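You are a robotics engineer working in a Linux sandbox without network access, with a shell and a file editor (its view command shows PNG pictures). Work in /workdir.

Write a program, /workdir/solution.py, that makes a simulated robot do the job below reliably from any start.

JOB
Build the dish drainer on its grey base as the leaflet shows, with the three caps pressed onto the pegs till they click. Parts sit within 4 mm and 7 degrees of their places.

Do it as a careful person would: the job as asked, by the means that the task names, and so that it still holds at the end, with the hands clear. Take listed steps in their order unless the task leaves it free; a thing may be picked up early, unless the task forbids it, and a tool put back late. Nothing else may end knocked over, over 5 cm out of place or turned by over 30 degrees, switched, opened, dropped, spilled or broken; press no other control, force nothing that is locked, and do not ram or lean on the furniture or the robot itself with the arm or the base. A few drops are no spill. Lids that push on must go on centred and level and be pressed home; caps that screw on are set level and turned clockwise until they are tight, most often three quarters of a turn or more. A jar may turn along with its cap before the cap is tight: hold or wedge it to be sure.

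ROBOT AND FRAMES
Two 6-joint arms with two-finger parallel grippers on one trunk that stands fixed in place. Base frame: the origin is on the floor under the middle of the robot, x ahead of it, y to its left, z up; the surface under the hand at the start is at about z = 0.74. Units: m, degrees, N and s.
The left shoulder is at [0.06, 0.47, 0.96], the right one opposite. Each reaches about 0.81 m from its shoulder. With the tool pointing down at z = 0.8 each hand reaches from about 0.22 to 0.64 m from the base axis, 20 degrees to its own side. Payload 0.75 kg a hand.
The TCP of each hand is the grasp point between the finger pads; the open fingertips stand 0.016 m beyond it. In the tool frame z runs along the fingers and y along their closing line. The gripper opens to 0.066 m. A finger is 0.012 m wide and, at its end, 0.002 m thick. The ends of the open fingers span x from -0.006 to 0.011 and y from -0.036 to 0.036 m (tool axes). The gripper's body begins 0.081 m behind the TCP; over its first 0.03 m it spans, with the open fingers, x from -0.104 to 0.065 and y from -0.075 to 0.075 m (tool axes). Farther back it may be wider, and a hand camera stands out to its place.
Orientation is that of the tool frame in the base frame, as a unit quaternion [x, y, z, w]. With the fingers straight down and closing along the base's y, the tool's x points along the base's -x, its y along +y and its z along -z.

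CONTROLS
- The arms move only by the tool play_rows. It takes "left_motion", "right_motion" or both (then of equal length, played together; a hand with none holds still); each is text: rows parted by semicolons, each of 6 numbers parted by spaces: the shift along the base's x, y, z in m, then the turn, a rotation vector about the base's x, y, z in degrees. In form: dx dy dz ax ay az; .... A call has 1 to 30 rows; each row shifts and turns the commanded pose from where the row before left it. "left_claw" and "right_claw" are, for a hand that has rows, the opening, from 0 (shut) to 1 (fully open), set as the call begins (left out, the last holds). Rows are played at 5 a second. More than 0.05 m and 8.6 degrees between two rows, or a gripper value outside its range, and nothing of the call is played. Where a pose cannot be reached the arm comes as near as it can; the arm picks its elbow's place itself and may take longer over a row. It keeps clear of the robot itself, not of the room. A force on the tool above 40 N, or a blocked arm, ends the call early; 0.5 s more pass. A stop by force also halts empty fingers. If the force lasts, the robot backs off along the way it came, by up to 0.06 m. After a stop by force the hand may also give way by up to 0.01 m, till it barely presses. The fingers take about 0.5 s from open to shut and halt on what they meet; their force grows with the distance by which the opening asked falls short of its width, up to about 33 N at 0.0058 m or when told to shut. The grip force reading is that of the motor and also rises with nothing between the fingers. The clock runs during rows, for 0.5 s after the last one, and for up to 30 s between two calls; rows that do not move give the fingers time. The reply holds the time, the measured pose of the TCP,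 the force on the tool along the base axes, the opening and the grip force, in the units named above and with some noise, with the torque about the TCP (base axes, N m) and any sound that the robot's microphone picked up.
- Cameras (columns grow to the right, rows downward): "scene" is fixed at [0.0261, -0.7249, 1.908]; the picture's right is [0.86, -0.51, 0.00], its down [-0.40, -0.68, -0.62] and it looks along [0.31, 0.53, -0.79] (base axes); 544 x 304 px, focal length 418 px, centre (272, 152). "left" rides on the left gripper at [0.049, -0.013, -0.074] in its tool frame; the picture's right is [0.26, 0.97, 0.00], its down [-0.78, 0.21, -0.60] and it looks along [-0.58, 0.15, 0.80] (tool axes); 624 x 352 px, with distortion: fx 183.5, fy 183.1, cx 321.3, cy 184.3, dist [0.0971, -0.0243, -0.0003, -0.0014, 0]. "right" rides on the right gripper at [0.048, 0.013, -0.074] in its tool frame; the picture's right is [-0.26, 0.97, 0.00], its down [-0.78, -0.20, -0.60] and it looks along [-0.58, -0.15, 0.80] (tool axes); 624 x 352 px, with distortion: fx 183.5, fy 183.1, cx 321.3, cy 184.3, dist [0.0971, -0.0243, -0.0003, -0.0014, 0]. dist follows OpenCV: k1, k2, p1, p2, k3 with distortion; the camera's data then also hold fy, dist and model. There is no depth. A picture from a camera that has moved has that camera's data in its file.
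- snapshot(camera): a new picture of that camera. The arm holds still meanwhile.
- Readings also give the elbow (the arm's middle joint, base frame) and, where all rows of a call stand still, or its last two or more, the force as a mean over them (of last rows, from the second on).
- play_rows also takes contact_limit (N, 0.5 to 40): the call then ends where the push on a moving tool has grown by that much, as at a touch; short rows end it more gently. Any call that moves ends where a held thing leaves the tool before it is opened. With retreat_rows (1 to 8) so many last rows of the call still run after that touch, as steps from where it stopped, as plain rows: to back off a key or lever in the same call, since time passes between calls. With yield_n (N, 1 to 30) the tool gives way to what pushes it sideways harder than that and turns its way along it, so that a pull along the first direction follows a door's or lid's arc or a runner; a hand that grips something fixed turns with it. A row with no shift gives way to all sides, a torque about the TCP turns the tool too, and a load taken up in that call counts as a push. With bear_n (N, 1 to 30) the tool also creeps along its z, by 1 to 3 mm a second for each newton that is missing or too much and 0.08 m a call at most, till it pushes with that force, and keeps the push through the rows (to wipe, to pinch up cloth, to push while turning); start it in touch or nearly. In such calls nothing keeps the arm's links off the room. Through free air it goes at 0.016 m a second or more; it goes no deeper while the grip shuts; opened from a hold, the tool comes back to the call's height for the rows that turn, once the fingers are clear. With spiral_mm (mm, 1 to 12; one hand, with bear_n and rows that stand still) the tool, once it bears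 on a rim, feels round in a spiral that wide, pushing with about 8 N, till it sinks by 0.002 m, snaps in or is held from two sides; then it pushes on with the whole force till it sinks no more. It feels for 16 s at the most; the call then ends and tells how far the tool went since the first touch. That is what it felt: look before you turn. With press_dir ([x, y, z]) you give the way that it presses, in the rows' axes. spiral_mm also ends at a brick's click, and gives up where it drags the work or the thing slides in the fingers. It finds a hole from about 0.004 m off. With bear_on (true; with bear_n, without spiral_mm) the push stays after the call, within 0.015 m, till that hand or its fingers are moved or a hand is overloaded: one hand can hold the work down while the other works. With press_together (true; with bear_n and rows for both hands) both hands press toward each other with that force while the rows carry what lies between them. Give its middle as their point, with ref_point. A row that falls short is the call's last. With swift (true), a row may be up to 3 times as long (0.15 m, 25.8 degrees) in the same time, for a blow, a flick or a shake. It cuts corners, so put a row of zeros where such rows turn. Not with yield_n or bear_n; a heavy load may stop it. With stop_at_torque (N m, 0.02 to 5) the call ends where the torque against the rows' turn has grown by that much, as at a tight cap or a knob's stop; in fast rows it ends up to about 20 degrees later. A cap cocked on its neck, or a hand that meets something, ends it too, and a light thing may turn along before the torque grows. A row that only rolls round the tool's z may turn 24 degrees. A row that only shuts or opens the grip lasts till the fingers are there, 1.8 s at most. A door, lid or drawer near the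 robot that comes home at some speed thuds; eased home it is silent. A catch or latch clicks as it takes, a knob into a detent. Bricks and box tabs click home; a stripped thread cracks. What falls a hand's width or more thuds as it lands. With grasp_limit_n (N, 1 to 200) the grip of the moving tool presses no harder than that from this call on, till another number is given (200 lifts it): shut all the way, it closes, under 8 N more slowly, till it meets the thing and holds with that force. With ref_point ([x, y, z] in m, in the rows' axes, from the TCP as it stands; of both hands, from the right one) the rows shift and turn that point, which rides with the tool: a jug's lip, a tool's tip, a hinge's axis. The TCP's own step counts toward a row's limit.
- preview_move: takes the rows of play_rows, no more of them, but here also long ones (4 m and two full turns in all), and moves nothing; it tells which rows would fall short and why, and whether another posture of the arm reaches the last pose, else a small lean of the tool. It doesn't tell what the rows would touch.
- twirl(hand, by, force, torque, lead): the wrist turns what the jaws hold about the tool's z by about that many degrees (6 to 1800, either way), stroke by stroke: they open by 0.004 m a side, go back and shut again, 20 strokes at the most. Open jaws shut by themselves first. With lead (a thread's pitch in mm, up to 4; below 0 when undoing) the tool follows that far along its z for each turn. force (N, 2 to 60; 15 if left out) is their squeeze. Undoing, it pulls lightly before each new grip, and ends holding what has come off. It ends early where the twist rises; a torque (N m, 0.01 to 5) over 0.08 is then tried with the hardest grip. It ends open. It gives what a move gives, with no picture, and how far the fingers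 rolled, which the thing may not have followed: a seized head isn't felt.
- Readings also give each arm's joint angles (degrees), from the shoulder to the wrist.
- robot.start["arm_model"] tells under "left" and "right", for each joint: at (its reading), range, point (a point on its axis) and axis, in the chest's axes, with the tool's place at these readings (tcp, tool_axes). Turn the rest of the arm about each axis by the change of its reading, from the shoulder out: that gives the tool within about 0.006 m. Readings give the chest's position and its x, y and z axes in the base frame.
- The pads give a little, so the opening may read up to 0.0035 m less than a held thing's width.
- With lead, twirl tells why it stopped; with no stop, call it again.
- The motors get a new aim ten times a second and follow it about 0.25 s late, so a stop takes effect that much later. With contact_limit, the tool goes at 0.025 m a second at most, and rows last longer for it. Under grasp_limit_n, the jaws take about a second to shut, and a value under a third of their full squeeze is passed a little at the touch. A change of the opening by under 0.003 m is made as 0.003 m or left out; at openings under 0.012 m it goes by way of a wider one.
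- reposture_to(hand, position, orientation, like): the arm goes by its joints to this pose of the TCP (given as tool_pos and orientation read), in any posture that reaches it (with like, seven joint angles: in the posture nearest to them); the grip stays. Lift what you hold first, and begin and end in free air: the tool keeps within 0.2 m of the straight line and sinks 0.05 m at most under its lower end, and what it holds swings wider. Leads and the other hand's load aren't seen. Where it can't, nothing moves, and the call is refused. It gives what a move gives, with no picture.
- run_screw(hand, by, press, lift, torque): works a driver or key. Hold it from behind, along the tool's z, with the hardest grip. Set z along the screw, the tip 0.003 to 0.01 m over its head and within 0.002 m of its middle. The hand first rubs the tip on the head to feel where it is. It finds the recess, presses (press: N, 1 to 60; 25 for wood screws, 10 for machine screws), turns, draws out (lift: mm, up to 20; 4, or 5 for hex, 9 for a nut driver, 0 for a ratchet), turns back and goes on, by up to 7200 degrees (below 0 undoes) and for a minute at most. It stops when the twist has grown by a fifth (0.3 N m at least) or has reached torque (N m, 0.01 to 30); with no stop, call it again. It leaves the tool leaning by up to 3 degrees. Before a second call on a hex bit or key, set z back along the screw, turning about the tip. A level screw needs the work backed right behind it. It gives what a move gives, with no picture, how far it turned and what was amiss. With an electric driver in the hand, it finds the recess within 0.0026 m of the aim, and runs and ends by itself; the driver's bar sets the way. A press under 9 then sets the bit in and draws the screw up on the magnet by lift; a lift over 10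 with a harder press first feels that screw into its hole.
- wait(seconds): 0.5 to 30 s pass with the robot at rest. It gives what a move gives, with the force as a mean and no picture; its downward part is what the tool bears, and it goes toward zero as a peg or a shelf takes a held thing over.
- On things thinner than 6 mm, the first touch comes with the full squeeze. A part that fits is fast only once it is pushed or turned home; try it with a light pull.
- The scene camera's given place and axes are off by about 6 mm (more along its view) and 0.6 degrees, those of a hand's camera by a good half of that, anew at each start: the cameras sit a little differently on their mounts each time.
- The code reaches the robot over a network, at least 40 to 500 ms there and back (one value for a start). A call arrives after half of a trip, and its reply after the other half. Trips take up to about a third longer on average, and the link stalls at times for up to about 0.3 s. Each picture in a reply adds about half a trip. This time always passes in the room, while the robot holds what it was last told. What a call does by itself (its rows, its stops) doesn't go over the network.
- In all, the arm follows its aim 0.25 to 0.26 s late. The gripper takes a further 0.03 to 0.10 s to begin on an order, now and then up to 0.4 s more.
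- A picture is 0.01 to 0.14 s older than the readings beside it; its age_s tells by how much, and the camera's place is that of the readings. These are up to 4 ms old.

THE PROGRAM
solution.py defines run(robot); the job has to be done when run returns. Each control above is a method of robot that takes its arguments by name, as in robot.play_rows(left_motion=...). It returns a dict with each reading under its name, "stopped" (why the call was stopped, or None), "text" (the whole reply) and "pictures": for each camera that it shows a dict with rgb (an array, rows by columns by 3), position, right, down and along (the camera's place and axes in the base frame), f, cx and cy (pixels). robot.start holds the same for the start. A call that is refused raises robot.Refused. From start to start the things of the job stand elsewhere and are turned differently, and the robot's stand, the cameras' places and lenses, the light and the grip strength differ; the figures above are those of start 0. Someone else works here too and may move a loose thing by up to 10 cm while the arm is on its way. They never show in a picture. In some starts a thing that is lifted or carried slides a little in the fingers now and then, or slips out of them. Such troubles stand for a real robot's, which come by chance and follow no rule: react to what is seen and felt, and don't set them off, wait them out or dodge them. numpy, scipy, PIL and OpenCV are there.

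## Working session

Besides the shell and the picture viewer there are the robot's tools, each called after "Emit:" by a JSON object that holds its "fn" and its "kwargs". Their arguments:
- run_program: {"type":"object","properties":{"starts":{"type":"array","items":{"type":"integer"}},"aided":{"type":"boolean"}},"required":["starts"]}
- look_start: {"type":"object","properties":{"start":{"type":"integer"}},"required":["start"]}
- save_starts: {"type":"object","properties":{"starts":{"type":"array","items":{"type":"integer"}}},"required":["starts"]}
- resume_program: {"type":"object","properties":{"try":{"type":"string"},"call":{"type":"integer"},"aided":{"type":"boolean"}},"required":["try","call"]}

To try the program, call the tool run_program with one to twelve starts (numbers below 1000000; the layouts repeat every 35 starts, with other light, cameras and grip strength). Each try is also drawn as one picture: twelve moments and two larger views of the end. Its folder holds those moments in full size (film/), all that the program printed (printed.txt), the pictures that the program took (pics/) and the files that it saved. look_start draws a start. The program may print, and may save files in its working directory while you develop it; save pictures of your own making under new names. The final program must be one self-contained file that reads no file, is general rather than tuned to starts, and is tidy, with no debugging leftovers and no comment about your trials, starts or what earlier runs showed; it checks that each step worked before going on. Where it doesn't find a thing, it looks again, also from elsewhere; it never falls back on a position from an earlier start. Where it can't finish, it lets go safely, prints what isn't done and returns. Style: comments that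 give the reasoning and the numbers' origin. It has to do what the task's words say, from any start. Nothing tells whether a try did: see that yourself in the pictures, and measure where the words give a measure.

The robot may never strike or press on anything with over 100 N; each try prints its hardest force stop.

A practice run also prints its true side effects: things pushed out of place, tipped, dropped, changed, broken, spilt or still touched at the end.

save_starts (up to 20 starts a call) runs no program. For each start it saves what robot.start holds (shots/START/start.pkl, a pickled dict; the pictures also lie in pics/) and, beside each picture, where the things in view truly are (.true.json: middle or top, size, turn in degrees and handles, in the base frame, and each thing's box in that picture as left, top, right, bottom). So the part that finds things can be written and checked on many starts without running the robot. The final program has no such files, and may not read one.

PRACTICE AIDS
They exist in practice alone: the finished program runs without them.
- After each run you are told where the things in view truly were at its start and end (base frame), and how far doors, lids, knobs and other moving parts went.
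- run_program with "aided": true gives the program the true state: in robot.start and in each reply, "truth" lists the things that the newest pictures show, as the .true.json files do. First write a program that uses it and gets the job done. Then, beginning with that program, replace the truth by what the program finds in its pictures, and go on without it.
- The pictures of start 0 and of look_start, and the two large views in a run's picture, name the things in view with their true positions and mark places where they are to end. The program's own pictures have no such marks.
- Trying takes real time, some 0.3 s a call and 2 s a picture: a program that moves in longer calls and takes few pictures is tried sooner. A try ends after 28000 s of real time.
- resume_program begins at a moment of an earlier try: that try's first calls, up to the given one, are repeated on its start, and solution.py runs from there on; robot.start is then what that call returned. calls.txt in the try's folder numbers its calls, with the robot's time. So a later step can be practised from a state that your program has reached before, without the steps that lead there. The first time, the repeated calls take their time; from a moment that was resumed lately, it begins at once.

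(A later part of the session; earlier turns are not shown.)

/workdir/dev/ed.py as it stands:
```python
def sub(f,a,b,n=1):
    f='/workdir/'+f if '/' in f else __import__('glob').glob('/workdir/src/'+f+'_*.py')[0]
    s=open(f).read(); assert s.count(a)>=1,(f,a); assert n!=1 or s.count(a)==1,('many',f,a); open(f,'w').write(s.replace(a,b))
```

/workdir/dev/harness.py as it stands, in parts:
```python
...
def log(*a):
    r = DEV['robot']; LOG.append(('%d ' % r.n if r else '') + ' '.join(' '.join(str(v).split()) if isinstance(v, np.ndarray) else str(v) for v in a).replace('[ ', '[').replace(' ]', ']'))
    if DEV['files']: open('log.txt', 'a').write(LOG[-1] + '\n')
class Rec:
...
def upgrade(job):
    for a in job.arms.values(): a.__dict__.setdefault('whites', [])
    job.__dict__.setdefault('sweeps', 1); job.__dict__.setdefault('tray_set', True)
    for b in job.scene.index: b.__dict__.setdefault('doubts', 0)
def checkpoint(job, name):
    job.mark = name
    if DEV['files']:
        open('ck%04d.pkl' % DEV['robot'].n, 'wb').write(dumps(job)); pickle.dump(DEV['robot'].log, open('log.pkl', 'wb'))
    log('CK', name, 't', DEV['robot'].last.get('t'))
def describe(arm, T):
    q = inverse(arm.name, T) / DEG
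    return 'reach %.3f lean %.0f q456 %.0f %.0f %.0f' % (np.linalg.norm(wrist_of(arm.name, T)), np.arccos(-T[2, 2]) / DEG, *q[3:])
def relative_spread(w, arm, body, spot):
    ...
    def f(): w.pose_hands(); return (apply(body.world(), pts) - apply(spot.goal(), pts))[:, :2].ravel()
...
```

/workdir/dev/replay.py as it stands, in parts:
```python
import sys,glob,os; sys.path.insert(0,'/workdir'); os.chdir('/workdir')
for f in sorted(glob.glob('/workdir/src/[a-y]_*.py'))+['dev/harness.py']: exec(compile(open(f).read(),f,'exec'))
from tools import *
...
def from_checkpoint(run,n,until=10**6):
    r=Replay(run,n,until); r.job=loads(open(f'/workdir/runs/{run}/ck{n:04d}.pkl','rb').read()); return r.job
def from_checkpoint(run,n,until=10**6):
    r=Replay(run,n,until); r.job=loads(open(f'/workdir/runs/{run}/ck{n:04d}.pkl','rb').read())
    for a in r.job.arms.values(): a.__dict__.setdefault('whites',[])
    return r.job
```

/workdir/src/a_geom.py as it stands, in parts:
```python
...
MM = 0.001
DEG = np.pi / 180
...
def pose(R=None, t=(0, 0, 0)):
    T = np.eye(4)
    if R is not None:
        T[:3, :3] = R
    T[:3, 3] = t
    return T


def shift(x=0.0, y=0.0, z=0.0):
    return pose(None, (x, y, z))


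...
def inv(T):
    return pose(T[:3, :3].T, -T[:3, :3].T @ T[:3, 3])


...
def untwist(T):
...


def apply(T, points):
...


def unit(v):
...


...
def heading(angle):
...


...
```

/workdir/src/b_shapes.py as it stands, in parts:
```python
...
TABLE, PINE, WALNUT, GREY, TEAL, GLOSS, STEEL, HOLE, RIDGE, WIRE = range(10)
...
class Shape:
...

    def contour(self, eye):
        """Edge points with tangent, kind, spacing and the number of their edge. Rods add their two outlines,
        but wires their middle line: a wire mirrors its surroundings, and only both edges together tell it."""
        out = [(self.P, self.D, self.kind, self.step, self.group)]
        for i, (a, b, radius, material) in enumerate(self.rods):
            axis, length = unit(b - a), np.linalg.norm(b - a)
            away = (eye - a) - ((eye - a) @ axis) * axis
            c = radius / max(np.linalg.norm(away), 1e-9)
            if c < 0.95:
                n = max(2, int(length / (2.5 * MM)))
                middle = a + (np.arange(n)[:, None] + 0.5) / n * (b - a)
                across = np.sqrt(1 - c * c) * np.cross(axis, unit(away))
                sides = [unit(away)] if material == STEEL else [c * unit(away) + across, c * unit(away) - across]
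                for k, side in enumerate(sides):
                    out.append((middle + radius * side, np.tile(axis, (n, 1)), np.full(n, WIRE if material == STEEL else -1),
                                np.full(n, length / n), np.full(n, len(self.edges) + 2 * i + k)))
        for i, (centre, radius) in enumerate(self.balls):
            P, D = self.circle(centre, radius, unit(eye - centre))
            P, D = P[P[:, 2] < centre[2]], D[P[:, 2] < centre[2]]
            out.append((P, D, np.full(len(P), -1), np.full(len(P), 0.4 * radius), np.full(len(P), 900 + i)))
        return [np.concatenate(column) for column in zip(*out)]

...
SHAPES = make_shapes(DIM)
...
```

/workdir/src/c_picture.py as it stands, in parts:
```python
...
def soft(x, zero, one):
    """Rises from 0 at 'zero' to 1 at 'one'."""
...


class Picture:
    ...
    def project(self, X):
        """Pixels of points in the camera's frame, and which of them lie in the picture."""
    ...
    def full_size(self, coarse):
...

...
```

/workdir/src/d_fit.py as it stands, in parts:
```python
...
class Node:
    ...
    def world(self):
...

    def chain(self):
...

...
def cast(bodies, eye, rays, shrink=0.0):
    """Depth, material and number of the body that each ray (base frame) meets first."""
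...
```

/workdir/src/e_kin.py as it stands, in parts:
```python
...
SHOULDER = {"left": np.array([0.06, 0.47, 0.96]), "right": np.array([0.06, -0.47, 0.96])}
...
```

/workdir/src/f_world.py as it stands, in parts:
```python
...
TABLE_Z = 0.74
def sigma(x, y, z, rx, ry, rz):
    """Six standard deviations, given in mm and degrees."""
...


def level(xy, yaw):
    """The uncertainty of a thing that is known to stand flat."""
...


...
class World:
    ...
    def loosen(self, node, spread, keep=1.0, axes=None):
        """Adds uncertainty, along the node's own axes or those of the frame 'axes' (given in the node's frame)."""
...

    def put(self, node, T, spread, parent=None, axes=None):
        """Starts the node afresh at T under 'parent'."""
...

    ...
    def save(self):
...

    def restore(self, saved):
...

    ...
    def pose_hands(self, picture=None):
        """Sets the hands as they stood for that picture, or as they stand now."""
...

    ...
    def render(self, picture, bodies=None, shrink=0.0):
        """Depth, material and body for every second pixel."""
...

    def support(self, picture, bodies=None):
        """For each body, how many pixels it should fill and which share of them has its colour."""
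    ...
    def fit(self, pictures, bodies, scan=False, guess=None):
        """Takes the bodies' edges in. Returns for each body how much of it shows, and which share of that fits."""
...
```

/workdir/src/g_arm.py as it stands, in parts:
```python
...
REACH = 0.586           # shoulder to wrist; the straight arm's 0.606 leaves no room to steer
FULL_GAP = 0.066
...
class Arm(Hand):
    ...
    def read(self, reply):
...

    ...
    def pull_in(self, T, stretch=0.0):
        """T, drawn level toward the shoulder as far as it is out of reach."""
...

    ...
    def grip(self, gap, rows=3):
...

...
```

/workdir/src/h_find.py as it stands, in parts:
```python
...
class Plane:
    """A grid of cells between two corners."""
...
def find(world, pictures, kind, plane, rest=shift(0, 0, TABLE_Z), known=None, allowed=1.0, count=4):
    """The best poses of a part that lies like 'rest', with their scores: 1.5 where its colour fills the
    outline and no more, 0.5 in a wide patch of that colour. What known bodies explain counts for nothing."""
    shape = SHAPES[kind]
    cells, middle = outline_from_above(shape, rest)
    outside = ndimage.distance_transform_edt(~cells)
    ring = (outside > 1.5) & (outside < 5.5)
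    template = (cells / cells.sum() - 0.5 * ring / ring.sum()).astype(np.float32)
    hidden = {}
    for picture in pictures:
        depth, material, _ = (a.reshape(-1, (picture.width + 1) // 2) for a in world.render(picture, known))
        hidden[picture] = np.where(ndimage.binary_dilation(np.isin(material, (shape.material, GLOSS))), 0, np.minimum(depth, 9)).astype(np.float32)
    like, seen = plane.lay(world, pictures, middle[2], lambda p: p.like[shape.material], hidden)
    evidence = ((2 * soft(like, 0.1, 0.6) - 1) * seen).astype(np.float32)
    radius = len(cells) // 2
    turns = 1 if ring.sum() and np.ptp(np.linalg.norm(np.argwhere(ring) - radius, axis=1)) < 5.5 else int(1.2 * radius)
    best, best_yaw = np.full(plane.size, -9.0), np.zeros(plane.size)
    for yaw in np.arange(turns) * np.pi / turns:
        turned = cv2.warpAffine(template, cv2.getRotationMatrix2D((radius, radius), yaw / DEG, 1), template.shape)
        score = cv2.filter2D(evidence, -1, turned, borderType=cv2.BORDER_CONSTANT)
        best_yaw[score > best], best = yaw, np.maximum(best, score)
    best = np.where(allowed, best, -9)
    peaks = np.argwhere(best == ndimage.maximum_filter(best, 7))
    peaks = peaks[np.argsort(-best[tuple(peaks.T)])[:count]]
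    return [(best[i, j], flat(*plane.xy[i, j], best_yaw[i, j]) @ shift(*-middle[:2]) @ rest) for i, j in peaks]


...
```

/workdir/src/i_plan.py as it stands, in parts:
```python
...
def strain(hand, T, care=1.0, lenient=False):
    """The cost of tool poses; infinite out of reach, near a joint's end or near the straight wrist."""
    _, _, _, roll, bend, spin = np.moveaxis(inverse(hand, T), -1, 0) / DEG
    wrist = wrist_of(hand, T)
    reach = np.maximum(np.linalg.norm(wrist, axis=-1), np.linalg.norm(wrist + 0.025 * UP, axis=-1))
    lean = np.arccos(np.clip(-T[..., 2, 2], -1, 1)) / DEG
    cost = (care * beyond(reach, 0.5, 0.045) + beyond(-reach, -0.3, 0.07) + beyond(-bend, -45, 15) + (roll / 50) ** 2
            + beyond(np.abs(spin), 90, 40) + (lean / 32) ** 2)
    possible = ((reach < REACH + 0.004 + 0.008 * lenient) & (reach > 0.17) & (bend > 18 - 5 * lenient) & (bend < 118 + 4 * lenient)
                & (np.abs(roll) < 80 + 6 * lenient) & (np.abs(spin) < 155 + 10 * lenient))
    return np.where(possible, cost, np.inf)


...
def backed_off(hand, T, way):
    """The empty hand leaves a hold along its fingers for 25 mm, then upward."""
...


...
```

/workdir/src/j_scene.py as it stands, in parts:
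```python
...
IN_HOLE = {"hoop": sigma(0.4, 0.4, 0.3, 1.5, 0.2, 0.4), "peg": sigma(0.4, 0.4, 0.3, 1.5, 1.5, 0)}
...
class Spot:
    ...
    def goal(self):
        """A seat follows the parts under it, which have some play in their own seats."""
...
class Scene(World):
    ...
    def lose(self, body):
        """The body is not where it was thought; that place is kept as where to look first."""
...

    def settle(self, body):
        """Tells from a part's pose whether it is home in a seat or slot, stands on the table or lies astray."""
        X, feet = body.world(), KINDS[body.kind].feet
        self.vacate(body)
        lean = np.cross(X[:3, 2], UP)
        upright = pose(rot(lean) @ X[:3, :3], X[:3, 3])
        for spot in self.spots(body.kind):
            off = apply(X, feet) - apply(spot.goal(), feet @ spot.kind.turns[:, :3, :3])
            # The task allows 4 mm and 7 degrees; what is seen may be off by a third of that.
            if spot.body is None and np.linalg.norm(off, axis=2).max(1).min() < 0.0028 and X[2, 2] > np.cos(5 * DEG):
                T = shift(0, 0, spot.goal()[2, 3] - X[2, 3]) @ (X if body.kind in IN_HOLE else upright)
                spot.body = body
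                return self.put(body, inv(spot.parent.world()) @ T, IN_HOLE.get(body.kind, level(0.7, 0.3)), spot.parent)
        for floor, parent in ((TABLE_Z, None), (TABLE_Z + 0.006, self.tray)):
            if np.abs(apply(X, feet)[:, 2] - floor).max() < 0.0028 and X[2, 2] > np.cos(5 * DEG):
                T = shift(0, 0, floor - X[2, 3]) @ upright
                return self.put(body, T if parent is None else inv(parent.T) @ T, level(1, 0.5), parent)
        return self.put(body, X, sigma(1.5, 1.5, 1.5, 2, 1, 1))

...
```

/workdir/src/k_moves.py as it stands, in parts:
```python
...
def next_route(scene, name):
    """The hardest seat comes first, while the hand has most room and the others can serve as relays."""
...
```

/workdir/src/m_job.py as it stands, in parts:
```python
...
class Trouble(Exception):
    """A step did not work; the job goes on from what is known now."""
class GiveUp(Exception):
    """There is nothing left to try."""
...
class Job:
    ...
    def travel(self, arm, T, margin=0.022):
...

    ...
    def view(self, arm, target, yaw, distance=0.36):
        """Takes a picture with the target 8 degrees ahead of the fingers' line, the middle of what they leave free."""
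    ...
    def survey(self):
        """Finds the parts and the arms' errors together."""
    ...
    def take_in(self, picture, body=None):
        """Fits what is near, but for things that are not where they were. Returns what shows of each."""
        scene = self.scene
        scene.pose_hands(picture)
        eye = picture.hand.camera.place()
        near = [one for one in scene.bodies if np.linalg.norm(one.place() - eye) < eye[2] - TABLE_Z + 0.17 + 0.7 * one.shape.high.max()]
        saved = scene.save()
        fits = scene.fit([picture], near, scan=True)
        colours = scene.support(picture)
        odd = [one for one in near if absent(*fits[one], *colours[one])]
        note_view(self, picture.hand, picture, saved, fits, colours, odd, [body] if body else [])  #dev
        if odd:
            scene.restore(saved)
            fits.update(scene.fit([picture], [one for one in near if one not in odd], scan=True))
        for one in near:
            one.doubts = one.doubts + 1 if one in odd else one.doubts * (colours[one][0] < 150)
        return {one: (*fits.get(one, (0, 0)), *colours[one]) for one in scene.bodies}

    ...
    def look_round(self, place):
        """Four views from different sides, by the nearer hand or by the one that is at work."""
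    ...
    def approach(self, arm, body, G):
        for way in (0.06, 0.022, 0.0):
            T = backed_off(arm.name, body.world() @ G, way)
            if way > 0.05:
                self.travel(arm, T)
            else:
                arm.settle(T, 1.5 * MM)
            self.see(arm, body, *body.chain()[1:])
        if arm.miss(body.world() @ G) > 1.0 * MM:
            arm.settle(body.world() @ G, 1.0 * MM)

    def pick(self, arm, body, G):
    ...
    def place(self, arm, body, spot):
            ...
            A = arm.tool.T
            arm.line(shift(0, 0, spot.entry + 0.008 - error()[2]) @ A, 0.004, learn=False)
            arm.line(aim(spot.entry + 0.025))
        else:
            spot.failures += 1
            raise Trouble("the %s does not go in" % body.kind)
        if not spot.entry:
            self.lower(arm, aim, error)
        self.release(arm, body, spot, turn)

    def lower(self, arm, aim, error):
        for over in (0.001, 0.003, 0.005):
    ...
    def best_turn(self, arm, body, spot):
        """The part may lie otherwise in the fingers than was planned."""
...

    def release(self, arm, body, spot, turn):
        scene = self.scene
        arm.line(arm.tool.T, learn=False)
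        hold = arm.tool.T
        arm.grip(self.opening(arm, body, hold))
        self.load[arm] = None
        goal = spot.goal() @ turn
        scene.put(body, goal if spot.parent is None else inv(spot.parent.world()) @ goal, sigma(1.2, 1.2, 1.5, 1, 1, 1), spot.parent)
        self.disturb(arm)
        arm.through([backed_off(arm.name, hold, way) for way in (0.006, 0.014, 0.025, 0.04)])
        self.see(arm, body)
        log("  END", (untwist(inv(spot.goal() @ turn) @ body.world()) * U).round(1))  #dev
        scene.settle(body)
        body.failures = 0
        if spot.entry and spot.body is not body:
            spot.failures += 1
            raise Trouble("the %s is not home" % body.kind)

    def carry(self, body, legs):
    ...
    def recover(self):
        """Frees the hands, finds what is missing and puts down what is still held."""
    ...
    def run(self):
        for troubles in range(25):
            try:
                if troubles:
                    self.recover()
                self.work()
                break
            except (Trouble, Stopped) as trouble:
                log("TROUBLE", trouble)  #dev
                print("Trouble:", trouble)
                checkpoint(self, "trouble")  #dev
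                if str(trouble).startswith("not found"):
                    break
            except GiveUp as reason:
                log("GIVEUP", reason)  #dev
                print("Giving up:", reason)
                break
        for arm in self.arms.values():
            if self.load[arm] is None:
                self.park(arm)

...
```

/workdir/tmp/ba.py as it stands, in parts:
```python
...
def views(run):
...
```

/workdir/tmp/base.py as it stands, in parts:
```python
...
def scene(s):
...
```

```bash
cd /workdir; python3 - <<'E'
exec(open('/workdir/dev/ed.py').read())
sub('j','''            off = apply(X, feet) - apply(spot.goal(), feet @ spot.kind.turns[:, :3, :3])
            # The task allows 4 mm and 7 degrees; what is seen may be off by a third of that.
            if spot.body is None and np.linalg.norm(off, axis=2).max(1).min() < 0.0028 and X[2, 2] > np.cos(5 * DEG):
                T = shift(0, 0, spot.goal()[2, 3] - X[2, 3]) @ (X if body.kind in IN_HOLE else upright)
''','''            goal = spot.goal()
            # Of the headings in which the part looks alike it takes the seat's, since other seats follow it.
            turn = max(spot.kind.turns, key=lambda turn: goal[:3, 0] @ (X @ turn)[:3, 0])
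            off = np.linalg.norm(apply(X @ turn, feet) - apply(goal, feet), axis=1).max()
            # The task allows 4 mm and 7 degrees; what is seen may be off by a third of that.
            if spot.body is None and off < 0.0028 and X[2, 2] > np.cos(5 * DEG):
                T = shift(0, 0, goal[2, 3] - X[2, 3]) @ (X if body.kind in IN_HOLE else upright) @ turn
''')
sub('m','''        self.release(arm, body, spot, turn)

    def lower''','''        self.release(arm, body, spot)

    def lower''')
sub('m','''    def release(self, arm, body, spot, turn):''','''    def release(self, arm, body, spot):''')
sub('m','''        goal = spot.goal() @ turn
        scene.put''','''        goal = spot.goal()
        scene.put''')
sub('m','''inv(spot.goal() @ turn) @ body.world()) * U).round(1))  #dev
        scene.settle''','''inv(spot.goal()) @ body.world()) * U).round(1))  #dev
        scene.settle''')
sub('i','''    _, _, _, roll, bend, spin = np''','''    _, shoulder, _, roll, bend, spin = np''')
sub('i','''    possible = ((reach < REACH + 0.004 + 0.008 * lenient) & (reach > 0.17) & (bend > 18 - 5 * lenient) & (bend < 118 + 4 * lenient)
                & (np.abs(roll) < 80 + 6 * lenient) & (np.abs(spin) < 155 + 10 * lenient))''',
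'''    possible = ((reach < REACH + 0.004 + 0.008 * lenient) & (reach > 0.17) & (shoulder < 66 + 2 * lenient)
                & (bend > 18 - 5 * lenient) & (bend < 118 + 4 * lenient) & (np.abs(roll) < 80 + 6 * lenient) & (np.abs(spin) < 155 + 10 * lenient))''')
sub('m','''            T = backed_off(arm.name, body.world() @ G, way)
            if way > 0.05:''','''            if np.isinf(strain(arm.name, body.world() @ G, lenient=True)):
                raise Trouble("the %s is out of reach" % body.kind)
            T = backed_off(arm.name, body.world() @ G, way)
            if way > 0.05:''')
sub('m','''        colours = scene.support(picture)
        odd = [one''','''        for carrier in (scene.tray, scene.holder):
            # One that was pushed takes all along that is in it.
            group = [one for one in near if carrier in one.chain()]
            shown, fitting = np.array([(0, 0)] + [fits[one] for one in group]).T
            if shown.sum() > 30 and shown @ fitting < 0.55 * shown.sum():
                usual = scene.save()
                scene.restore(saved)
                scene.loosen(carrier, level(8, 3))
                loose, wide = scene.save(), scene.fit([picture], near, scan=True)
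                log("   CARRIER", carrier.kind, "%.0f of %.0f -> %.0f" % (shown @ fitting, shown.sum(), sum(np.prod(wide[one]) for one in group)), (untwist(inv(usual[0][carrier][0]) @ carrier.T) * U).round(1))  #dev
                if sum(np.prod(wide[one]) for one in group) > shown @ fitting + 0.25 * shown.sum():
                    saved, fits = loose, wide
                else:
                    scene.restore(usual)
        colours = scene.support(picture)
        odd = [one''')
sub('h','''        hidden[picture] = np.where(ndimage.binary_dilation(np.isin(material, (shape.material, GLOSS))), 0, np.minimum(depth, 9)).astype(np.float32)
''','''        explained = np.isin(material, (shape.material, GLOSS))
        if shape.material in (GREY, WALNUT):    # the tray and the holder show only between what stands in them
            explained |= (picture.like[PINE] + picture.like[TEAL])[::2, ::2] > 0.5
        hidden[picture] = np.where(ndimage.binary_dilation(explained), 0, np.minimum(depth, 9)).astype(np.float32)
''')
sub('m','''                print("Trouble:", trouble)\n''','')
sub('dev/harness.py',"np.arccos(-T[2, 2])","np.arccos(np.clip(-T[2, 2], -1, 1))")
E
cat tmp/p2.py; cat dev/main.py dev/build.py; cat tmp/f8.py
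```

```text
from sv import *
import replay
EDGE={23:.362,3:.218,8:.219,34:.178,33:.361,32:.181,6:.318,27:.219}
CAPS={23:[(.43,-.07),(.48,-.09),(.48,-.34)],3:[(.39,-.27),(.29,-.45),(.55,-.09)],8:[(.36,-.16),(.34,-.36),(.6,-.1)],34:[(.35,-.17),(.22,-.46),(.32,-.34)],33:[(.445,-.245),(.445,-.165),(.395,-.035)],32:[(.22,-.1),(.59,-.255),(.42,-.4)],6:[(.35,.02),(.36,-.04),(.4,-.33)],27:[(.28,-.16),(.29,-.1),(.27,.04)]}
try: FULL=pickle.load(open('dev/full.pkl','rb'))
except: FULL={}
def true_scene(s):
    w=Scene(); n={}
    B=[b for b in LAY[s] if b[0]!='cap']; tray=[T for k,T in B if k=='tray'][0]
    w.edge=FULL[s][0] if s in FULL else EDGE.get(s,tray[0,3]-.21)
    caps=FULL[s][1] if s in FULL else CAPS.get(s) or [T[:2,3] for k,T in LAY[s] if k=='cap'][:1]
    caps=list(caps)+[(w.edge+.04,y) for y in (-.5,-.44,-.56)][:3-len(caps)]
    for k,T in B+[('cap',shift(*c,.74)) for c in caps]:
        b=w.parts[k][n.setdefault(k,0)]; n[k]+=1; w.put(b,T,level(1,1))
    for k,sl in w.slots.items():
        for b,x in zip(w.parts[k],sl): w.put(b,x.T,level(1,1),w.holder); x.body=b
    w.bound_table(); return w
def do(w,b,leg):
    h,G,spot=leg; old=w.spot_of(b)
    if old: old.body=None
    w.put(b,spot.T,level(1,1),spot.parent); spot.body=b
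if __name__=='__main__':
  for s in [int(a) for a in sys.argv[1:]] or range(35):
    w=true_scene(s); t=time.time(); LOG.clear(); way,turn=plan_tray(w); out=[LOG[-1][10:]]; t1=time.time()-t
    w.tray.T=w.tray.T@flat(0,0,turn)
    if way.any():
        for b in in_the_way(w,way):
            leg=best_aside(w,b,way); out.append('aside %s %s'%(b.kind,leg and leg[2].T[:2,3].round(2)))
            if leg: do(w,b,leg)
        out.append('tow %.0f'%best_tow(w,way)[0]); w.tray.T=shift(*way)@w.tray.T
    out.append('T%s %d |'%(w.tray.T[:2,3].round(2),yaw_of(w.tray.T)/DEG))
    for name,seats in w.seats.items():
        o=[]
        for i in range(8):
            if all(x.body for x in seats): break
            b,legs=next_route(w,name)
            if not legs: o.append('FAIL'); break
            o.append('%.0f'%float(LOG[-1].split()[-1])+''.join(l[0][0].upper() for l in legs))
            for l in legs: do(w,b,l)
        out.append(name[0]+name[-1]+':'+','.join(o))
    print(s,*out,'%.0f+%.0fs'%(t1,time.time()-t-t1),flush=True)
def run(robot): dev_run(robot)
import sys,glob,pickle
sys.path.insert(0,'/workdir')
src=''.join(open(f).read() for f in sorted(glob.glob('/workdir/src/[a-y]_*.py')))
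for f in sys.argv[1:]: src+=open(f).read()
open('/workdir/solution.py','w').write(src)
compile(src,'solution.py','exec'); print(len(src.splitlines()),'lines')
from sv import *
import replay
V=len(sys.argv)>1
for s in [int(a) for a in sys.argv[1:]] or (23,3,8,34,33,32,6,27):
    w,P=survey_data(f'029_start{s}'); t=time.time(); sh=[]; LOG.clear()
    for h,a in w.hands.items():
        sh.append(w.fit_mount(a,P[h]))
        for p in P[h]: w.pose_hands(p); w.prepare(p)
    A=P['left']+P['right']; before=w.save()
    align(w,A,Plane((.15,-.7),(.8,.8),.007)); w.find_parts(A); e0=err(w.tray.T,'tray',s)
    r=w.refit(A,before,w.prior)
    print('\n'.join(l for l in LOG if V or 'holes' in l))
    print(s,'mount',np.round(sh,2),'edge %.3f'%w.edge,'tray',e0,err(w.tray.T,'tray',s),'missing',[b.kind for b in w.missing()],'%.1fs'%(time.time()-t))
    print('   ',*['%s%s%.2f'%(b.kind[0]+b.kind[-1],err(b.world(),b.kind,s)[:3 if 'l' in b.kind or 'r' in b.kind else 2] if b.kind!='cap' else b.place()[:2].round(2),r[b][1]) for b in w.bodies if b.parent is None])
```

```bash
cd /workdir; cat src/a_geom.py | sed -n 1,80p; cat tools.py | head -60; grep -B6 -A8 -E "TROUBLE.*(left the tool|slipped)" runs/032_start37/log.txt | cut -c1-150 | head -30
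```

```text
import functools
import itertools

import cv2
import numpy as np
from scipy import ndimage
from scipy.optimize import linear_sum_assignment
from scipy.spatial import ConvexHull
from scipy.spatial.transform import Rotation

MM = 0.001
DEG = np.pi / 180
UP = np.array([0.0, 0.0, 1.0])
HANDS = ("left", "right")


# ----------------------------------------------------------------------------
# Poses are 4 x 4 matrices; a twist is (shift, rotation vector).
# ----------------------------------------------------------------------------
def pose(R=None, t=(0, 0, 0)):
    T = np.eye(4)
    if R is not None:
        T[:3, :3] = R
    T[:3, 3] = t
    return T


def shift(x=0.0, y=0.0, z=0.0):
    return pose(None, (x, y, z))


def rot(vector):
    return cv2.Rodrigues(np.asarray(vector, float))[0]


def rotvec(R):
    return Rotation.from_matrix(R[:3, :3]).as_rotvec()


def flat(x, y, yaw, z=0.0):
    """A level pose."""
    return pose(rot([0, 0, yaw]), (x, y, z))


def yaw_of(T):
    return np.arctan2(T[1, 0], T[0, 0])


def inv(T):
    return pose(T[:3, :3].T, -T[:3, :3].T @ T[:3, 3])


def twist(xi):
    return pose(rot(xi[3:]), xi[:3])


def untwist(T):
    return np.r_[T[:3, 3], rotvec(T)]


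def apply(T, points):
    return np.asarray(points, float) @ T[:3, :3].T + T[:3, 3]


def unit(v):
    return v / (np.linalg.norm(v, axis=-1, keepdims=True) + 1e-12)


def wrap(angle, period=2 * np.pi):
    return (angle + period / 2) % period - period / 2


def heading(angle):
    return np.stack([np.cos(angle), np.sin(angle), 0.0 * angle], -1)


def pointing(yaw=0.0, tilt=0.0, roll=0.0):
    """A tool that points down with its camera at the back. 'tilt' swings its tips forward about their closing
    line, 'roll' swings them to the left, and 'yaw' then turns it all about the upright. In degrees."""
    return rot(UP * yaw * DEG) @ rot([roll * DEG, 0, 0]) @ rot([0, -tilt * DEG, 0]) @ np.diag([-1.0, 1, -1])
import cv2,numpy as np,json,pickle,glob,os
def up(src,dst,k=3,box=None):
    im=cv2.imread(src)
    if box: im=im[box[1]:box[3],box[0]:box[2]]
    cv2.imwrite(dst,cv2.resize(im,None,fx=k,fy=k,interpolation=cv2.INTER_CUBIC))
def sheet(files,dst,cols=2,k=1,box=None,label=True):
    ims=[]
    for f in files:
        im=cv2.imread(f) if isinstance(f,str) else f
        if box: im=im[box[1]:box[3],box[0]:box[2]]
        if k!=1: im=cv2.resize(im,None,fx=k,fy=k,interpolation=cv2.INTER_CUBIC)
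        im=im.copy()
        if label and isinstance(f,str): cv2.putText(im,'/'.join(f.split('/')[-3:]).replace('/pics',''),(3,12),0,0.4,(0,255,255),1)
        ims.append(im)
    h=max(i.shape[0] for i in ims);w=max(i.shape[1] for i in ims)
    rows=(len(ims)+cols-1)//cols
    S=np.zeros((rows*h,cols*w,3),np.uint8)
    for n,i in enumerate(ims): S[n//cols*h:n//cols*h+i.shape[0],n%cols*w:n%cols*w+i.shape[1]]=i
    cv2.imwrite(dst,S)
def grid(f,k=3,box=(0,0,624,352),gam=1.0,step=20):
    im=cv2.imread(f) if isinstance(f,str) else f
    im=(255*(im/255.)**gam).astype(np.uint8)[box[1]:box[3],box[0]:box[2]]
    im=cv2.resize(im,None,fx=k,fy=k,interpolation=cv2.INTER_CUBIC)
    for x in range(-(-box[0]//step)*step,box[2],step):
        X=int((x-box[0]+.5)*k); cv2.putText(im,str(x),(X-12,10),0,.35,(0,255,255),1)
        for y in range(-(-box[1]//step)*step,box[3],step):
            Y=int((y-box[1]+.5)*k); cv2.circle(im,(X,Y),1,(0,0,255),-1); cv2.putText(im,str(y),(0,Y+4),0,.35,(0,255,255),1)
    return im
def draw(o,k=2,base=None,res=True):
    im=cv2.resize(o.picture.rgb.astype(np.uint8)[...,::-1],None,fx=k,fy=k,interpolation=cv2.INTER_CUBIC) if base is None else base
    if len(o.P)==0: return im
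    o.locate()
    r=o.residual() if res and hasattr(o,'goal') else np.zeros(len(o.P)); st=o.strength if res and hasattr(o,'goal') else np.ones(len(o.P))
    for uv,n,e,s in zip(o.uv,o.normal,r,st):
        p=tuple(np.rint(((uv+.5)*k-.5)*16).astype(int))
        cv2.circle(im,p,10,(255,0,255) if s<.15 else (0,255,0) if abs(e)<.7 else (0,0,255),-1,cv2.LINE_AA,4)
    return im
503 route peg rail 11.6
503 PICK right peg rail [0.444 -0.031 0.754] reach 0.506 lean 26 q456 29 43 -67
505    see [0.2 0. 0.] peg rail [0.4 0.3 -0.1 0.6 -0.1 -0.2] 33/0.81 c0.96
509    see [0.1 0. -0.1] peg rail [-0.4 0.1 -0.4 -0.1 0.1 0.] 29/0.71 c0.94
512    see [-0. 0.1 -0.] peg rail [-0.2 0. -0.1 -0.1 0.1 0.] 28/0.78 c0.94
517   shut 0.0218 [0.9 0.3 1. -0.4 0.2 -0.]
518 TROUBLE the peg rail has slipped out
518 CK trouble t 584.0
520 SEARCH False ('peg rail', array([0.444, -0.031,  0.781]))
529    see [0.3 0.1 0.1]
529    see [0.4 0.2 -0.1]
529    see [0.1 0. 0.]
529    see [-0.2 -0.1 0.]
529 CK search t None
529 confirm peg rail [0.444 -0.033  0.756]: 63 0.52 colour 0.93
```

```bash
cd /workdir; cat >> src/h_find.py <<'E'


class Clues:
    """Where pictures show a part's colour that no known body explains (1), cannot tell (0) or show another (-1).
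    From these a part is found that lies anyhow, as after a fall."""

    def __init__(self, world, pictures, shape):
        self.shape, self.views = shape, []
        alike = (TEAL, GLOSS) if shape.material in (TEAL, GLOSS) else (shape.material,)
        for picture in pictures:
            depth, material, _ = (a.reshape(-1, (picture.width + 1) // 2) for a in world.render(picture))
            value = 2 * soft(picture.like[shape.material], 0.1, 0.6) - 1
            explained = picture.full_size(ndimage.binary_dilation(np.isin(material, alike))) > 0
            value = (np.where(explained, np.minimum(value, 0), value) * picture.free).astype(np.float32)
            self.views.append((picture, inv(picture.hand.camera.world()), value, np.minimum(depth, 9).astype(np.float32)))
        world.pose_hands()

    def at(self, points, blur=0.0):
        """The mean clue for rows of points. 'blur' (px) lets a colour count from that far off."""
        total = np.zeros(points.shape[:2], np.float32)
        for picture, C, value, depth in self.views:
            X = apply(C, points.reshape(-1, 3))
            uv, inside = picture.project(X)
            uv = uv.reshape(*total.shape, 2).astype(np.float32)
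            if blur:
                value = np.maximum(value, 2 * cv2.GaussianBlur(value, (0, 0), blur) + 1) - 1 * (value < 0) * 0
            shows = cv2.remap(depth, uv / 2, None, cv2.INTER_NEAREST) > X[:, 2].reshape(total.shape) - 0.003
            total += cv2.remap(value, uv, None, cv2.INTER_LINEAR) * (shows & inside.reshape(total.shape))
        return np.where(points[..., 2] < TABLE_Z - 0.002, -1, total / len(self.views))
E
python3 - <<'E'
exec(open('/workdir/dev/ed.py').read())
sub('h','''            if blur:
                value = np.maximum(value, 2 * cv2.GaussianBlur(value, (0, 0), blur) + 1) - 1 * (value < 0) * 0
''','''            if blur:
                value = cv2.GaussianBlur(cv2.dilate(value, np.ones((int(blur) | 1,) * 2, np.uint8)), (0, 0), blur / 2)
''')
open('/workdir/src/h_find.py','a').write('''
    def peaks(self, low, high, count=3):
        """The likeliest places between two corners of the table, up to the drainer's height."""
        plane, heights = Plane(low, high, 0.005), TABLE_Z + np.arange(0.006, 0.13, 0.005)
        clues = np.stack([self.at(np.dstack([plane.xy, np.full(plane.size, z)])) for z in heights], -1)
        clues = ndimage.gaussian_filter(np.maximum(clues, 0), 0.7, mode="nearest")
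        peaks = np.argwhere((clues == ndimage.maximum_filter(clues, 9)) & (clues > 0.08))
        peaks = peaks[np.argsort(-clues[tuple(peaks.T)])[:count]]
        return [np.r_[plane.xy[i, j], heights[k]] for i, j, k in peaks]

    def best_pose(self, place):
        """Breeds poses that touch the place till the part's skin lies on its colour in all pictures.
        Returns the best with its mean clue."""
        random, skin = np.random.default_rng(0), self.shape.skin()
        middle = skin.mean(0)
        skin = skin - middle
        size = np.linalg.norm(skin, axis=1).max()
        turns = Rotation.random(3000, random)
        places = place - turns.apply(skin[random.integers(len(skin), size=len(turns))])
        for step, blur in zip(np.geomspace(0.1 * size + 0.003, 0.0005, 10), (9, 7, 5, 5, 3, 3, 0, 0, 0, 0)):
            score = self.at(places[:, None] + skin @ turns.as_matrix().swapaxes(1, 2), blur).mean(1)
            order = np.argsort(-score)
            best = score[order[0]], pose(turns[order[0]].as_matrix(), places[order[0]]) @ shift(*-middle)
            parents = order[np.arange(600) % 30]
            noise = step * random.normal(size=(2, 600, 3)) * (np.arange(600) >= 30)[:, None]
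            levers = np.sqrt((skin ** 2).sum(1).mean() - (skin ** 2).mean(0))
            turns, places = turns[parents] * Rotation.from_rotvec(0.7 * noise[0] / levers), places[parents] + noise[1]
        return best
''')
sub('b','''    def contour(self, eye):''','''    def skin(self):
        """Some sixty points all over the main material, 1 mm deep."""
        random, points = np.random.default_rng(0), []
        for eye in unit(random.normal(size=(20, 3))):
            rays = random.uniform(self.low, self.high, (300, 3)) - eye
            depth, material = self.cast(eye, rays, MM)
            points += [eye + rays[i] * depth[i] for i in np.flatnonzero(material == self.material)[:3]]
        return np.array(points)

    def contour(self, eye):''')
E
cat > dev/drop.py <<'E'
class Dropped(Exception): pass
def fly_and_drop(job, arm, T, fraction):
    through = arm.through
    def cut(poses, still=0, learn=True):
        if len(poses) > 1 and np.linalg.norm(poses[-1][:2, 3] - poses[0][:2, 3]) > 0.02:
            k = max(1, min(len(poses), int(round(fraction * len(poses)))))
            through(poses[:k]); arm.claw = min(1, (arm.gap + 0.02) / FULL_GAP); through(poses[k:k + 2] or poses[-1:], 3); raise Dropped()
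        through(poses, still, learn)
    arm.through = cut
    try: job.travel(arm, T); arm.grip(arm.gap + 0.02, 5)
    except (Dropped, Stopped): pass
    finally: del arm.through
def drop_one(job, kind, fraction):
    scene = job.scene
    body, legs = next_route(scene, kind)
    hand, G, spot = legs[0]; arm = job.arms[hand]
    job.pick(arm, body, G)
    T = arm.pull_in(shift(0, 0, spot.entry + 0.03) @ spot.goal() @ job.best_turn(arm, body, spot) @ inv(body.T))
    fly_and_drop(job, arm, T, fraction)
    scene.lose(body); job.load[arm] = None
    log('DROP', kind, fraction, body.place().round(3))
    checkpoint(job, 'drop ' + kind)
    pictures = job.look_round(body.place())
    for p in pictures: job.take_in(p)
    clues = Clues(scene, pictures, SHAPES[kind])
    found = sorted([clues.best_pose(p) for p in clues.peaks(body.place()[:2] - 0.2, body.place()[:2] + 0.2)], key=lambda f: -f[0])
    log('FOUND', [(round(float(s), 2), X[:3, 3].round(3).tolist()) for s, X in found])
    if found:
        X = found[0][1]; place = apply(X, SHAPES[kind].skin().mean(0))
        azimuth = np.arctan2(*(place - SHOULDER[arm.name])[1::-1])
        for aside, yaw in ((180, 0), (-90, 55), (90, -55)):
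            job.take_in(job.view(arm, place + 0.03 * heading(azimuth + aside * DEG), azimuth / DEG + yaw, 0.17))
        scene.put(body, X, sigma(2, 2, 2, 3, 3, 3))
    log('DROPEND', kind); checkpoint(job, 'dropend')
    scene.parts[kind].remove(body)
def experiment(self):
    random = np.random.default_rng(int(1e4 * self.arms['left'].q[0]) % 1000)
    scene = self.scene
    def guarded(f, *a):
        for i in range(4):
            try:
                if i: self.recover()
                return f(*a)
            except (Trouble, Stopped) as e: log('TROUBLE', e); checkpoint(self, 'trouble')
        raise GiveUp('too many')
    def some(name, n):
        while sum(s.body is not None for s in scene.seats[name]) < n:
            checkpoint(self, name); body, legs = next_route(scene, name)
            if not legs: raise GiveUp('no way ' + name)
            self.carry(body, legs)
    try:
        self.survey(); checkpoint(self, 'survey'); guarded(self.set_tray)
        for name, n in (('bearer', 2), ('hoop rail', 2), ('peg rail', 1), ('hoop', 2)): guarded(some, name, n)
        for kind in ('hoop', 'peg', 'cap', 'hoop', 'cap', 'cup', 'peg'):
            try: guarded(drop_one, self, kind, random.uniform(0.15, 1.1))
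            except (GiveUp, IndexError) as e: log('SKIP', kind, repr(e))
    except GiveUp as e: log('GIVEUP', e)
Job.run = experiment
E
export OMP_NUM_THREADS=1; cat > tmp/c1.py <<'E'
exec(open('/workdir/dev/replay.py').read())
job=from_checkpoint('032_start38',83,94); upgrade(job); scene=job.scene
body=job.load[job.arms['right']]; scene.lose(body); job.load[job.arms['right']]=None
P=job.look_round(body.place())
for p in P: job.take_in(p)
t=time.time(); c=Clues(scene,P,SHAPES['bearer']); pk=c.peaks(body.place()[:2]-.2,body.place()[:2]+.2); print(pk,time.time()-t)
for p in pk:
    s,X=c.best_pose(p); print(s,X.round(3),time.time()-t)
E
python3 tmp/c1.py; cd tmp; python3 p2.py 1 8 11
```

```text
[array([ 0.343, -0.047,  0.761]), array([ 0.348, -0.092,  0.761]), array([ 0.348, -0.157,  0.756])] 0.52646803855896
0.8241637 [[ 0.03  -0.985  0.168  0.343]
 [-0.999 -0.032 -0.009 -0.067]
 [ 0.014 -0.168 -0.986  0.77 ]
 [ 0.     0.     0.     1.   ]] 0.7410581111907959
0.8250529 [[ 0.022 -0.994  0.111  0.343]
 [-0.999 -0.024 -0.022 -0.067]
 [ 0.024 -0.111 -0.994  0.77 ]
 [ 0.     0.     0.     1.   ]] 0.9517691135406494
0.8235405 [[ 0.026  0.999 -0.043  0.345]
 [-0.999  0.025 -0.023 -0.067]
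 [-0.022  0.044  0.999  0.745]
 [ 0.     0.     0.     1.   ]] 1.176896572113037
1 143 [-0.067 0. 0.] 0 room 0.047 tow 0 T[0.47 0.08] 180 | br:8L,0L hl:1L,0L pl:8L hp:23RL,21RL,20RL,16R,20RR pg:11R,7R,3R cp:11R,9R,7R cp:1R 1+2s
8 65 [-0.061 -0.05 0.] 0 room 0.061 tow 1 T[0.39 0.06] 176 | br:4L,0L hl:1L,1L pl:3L hp:12R,10R,7R,6R,4R pg:3R,2R,2R cp:5R,5R,7R cp:0R 1+1s
11 56 [-0.042 -0.05 0.] 0 room 0.042 tow 0 T[0.37 0.02] 177 | br:5L,0L hl:1L,0L pl:4L hp:8R,6R,4R,2R,2R pg:2R,2R,2R cp:6R,9R,9R cp:0R 1+1s
```

```bash
cd /workdir; python3 dev/build.py dev/harness.py dev/drop.py dev/main.py
```

```text
2591 lines
```

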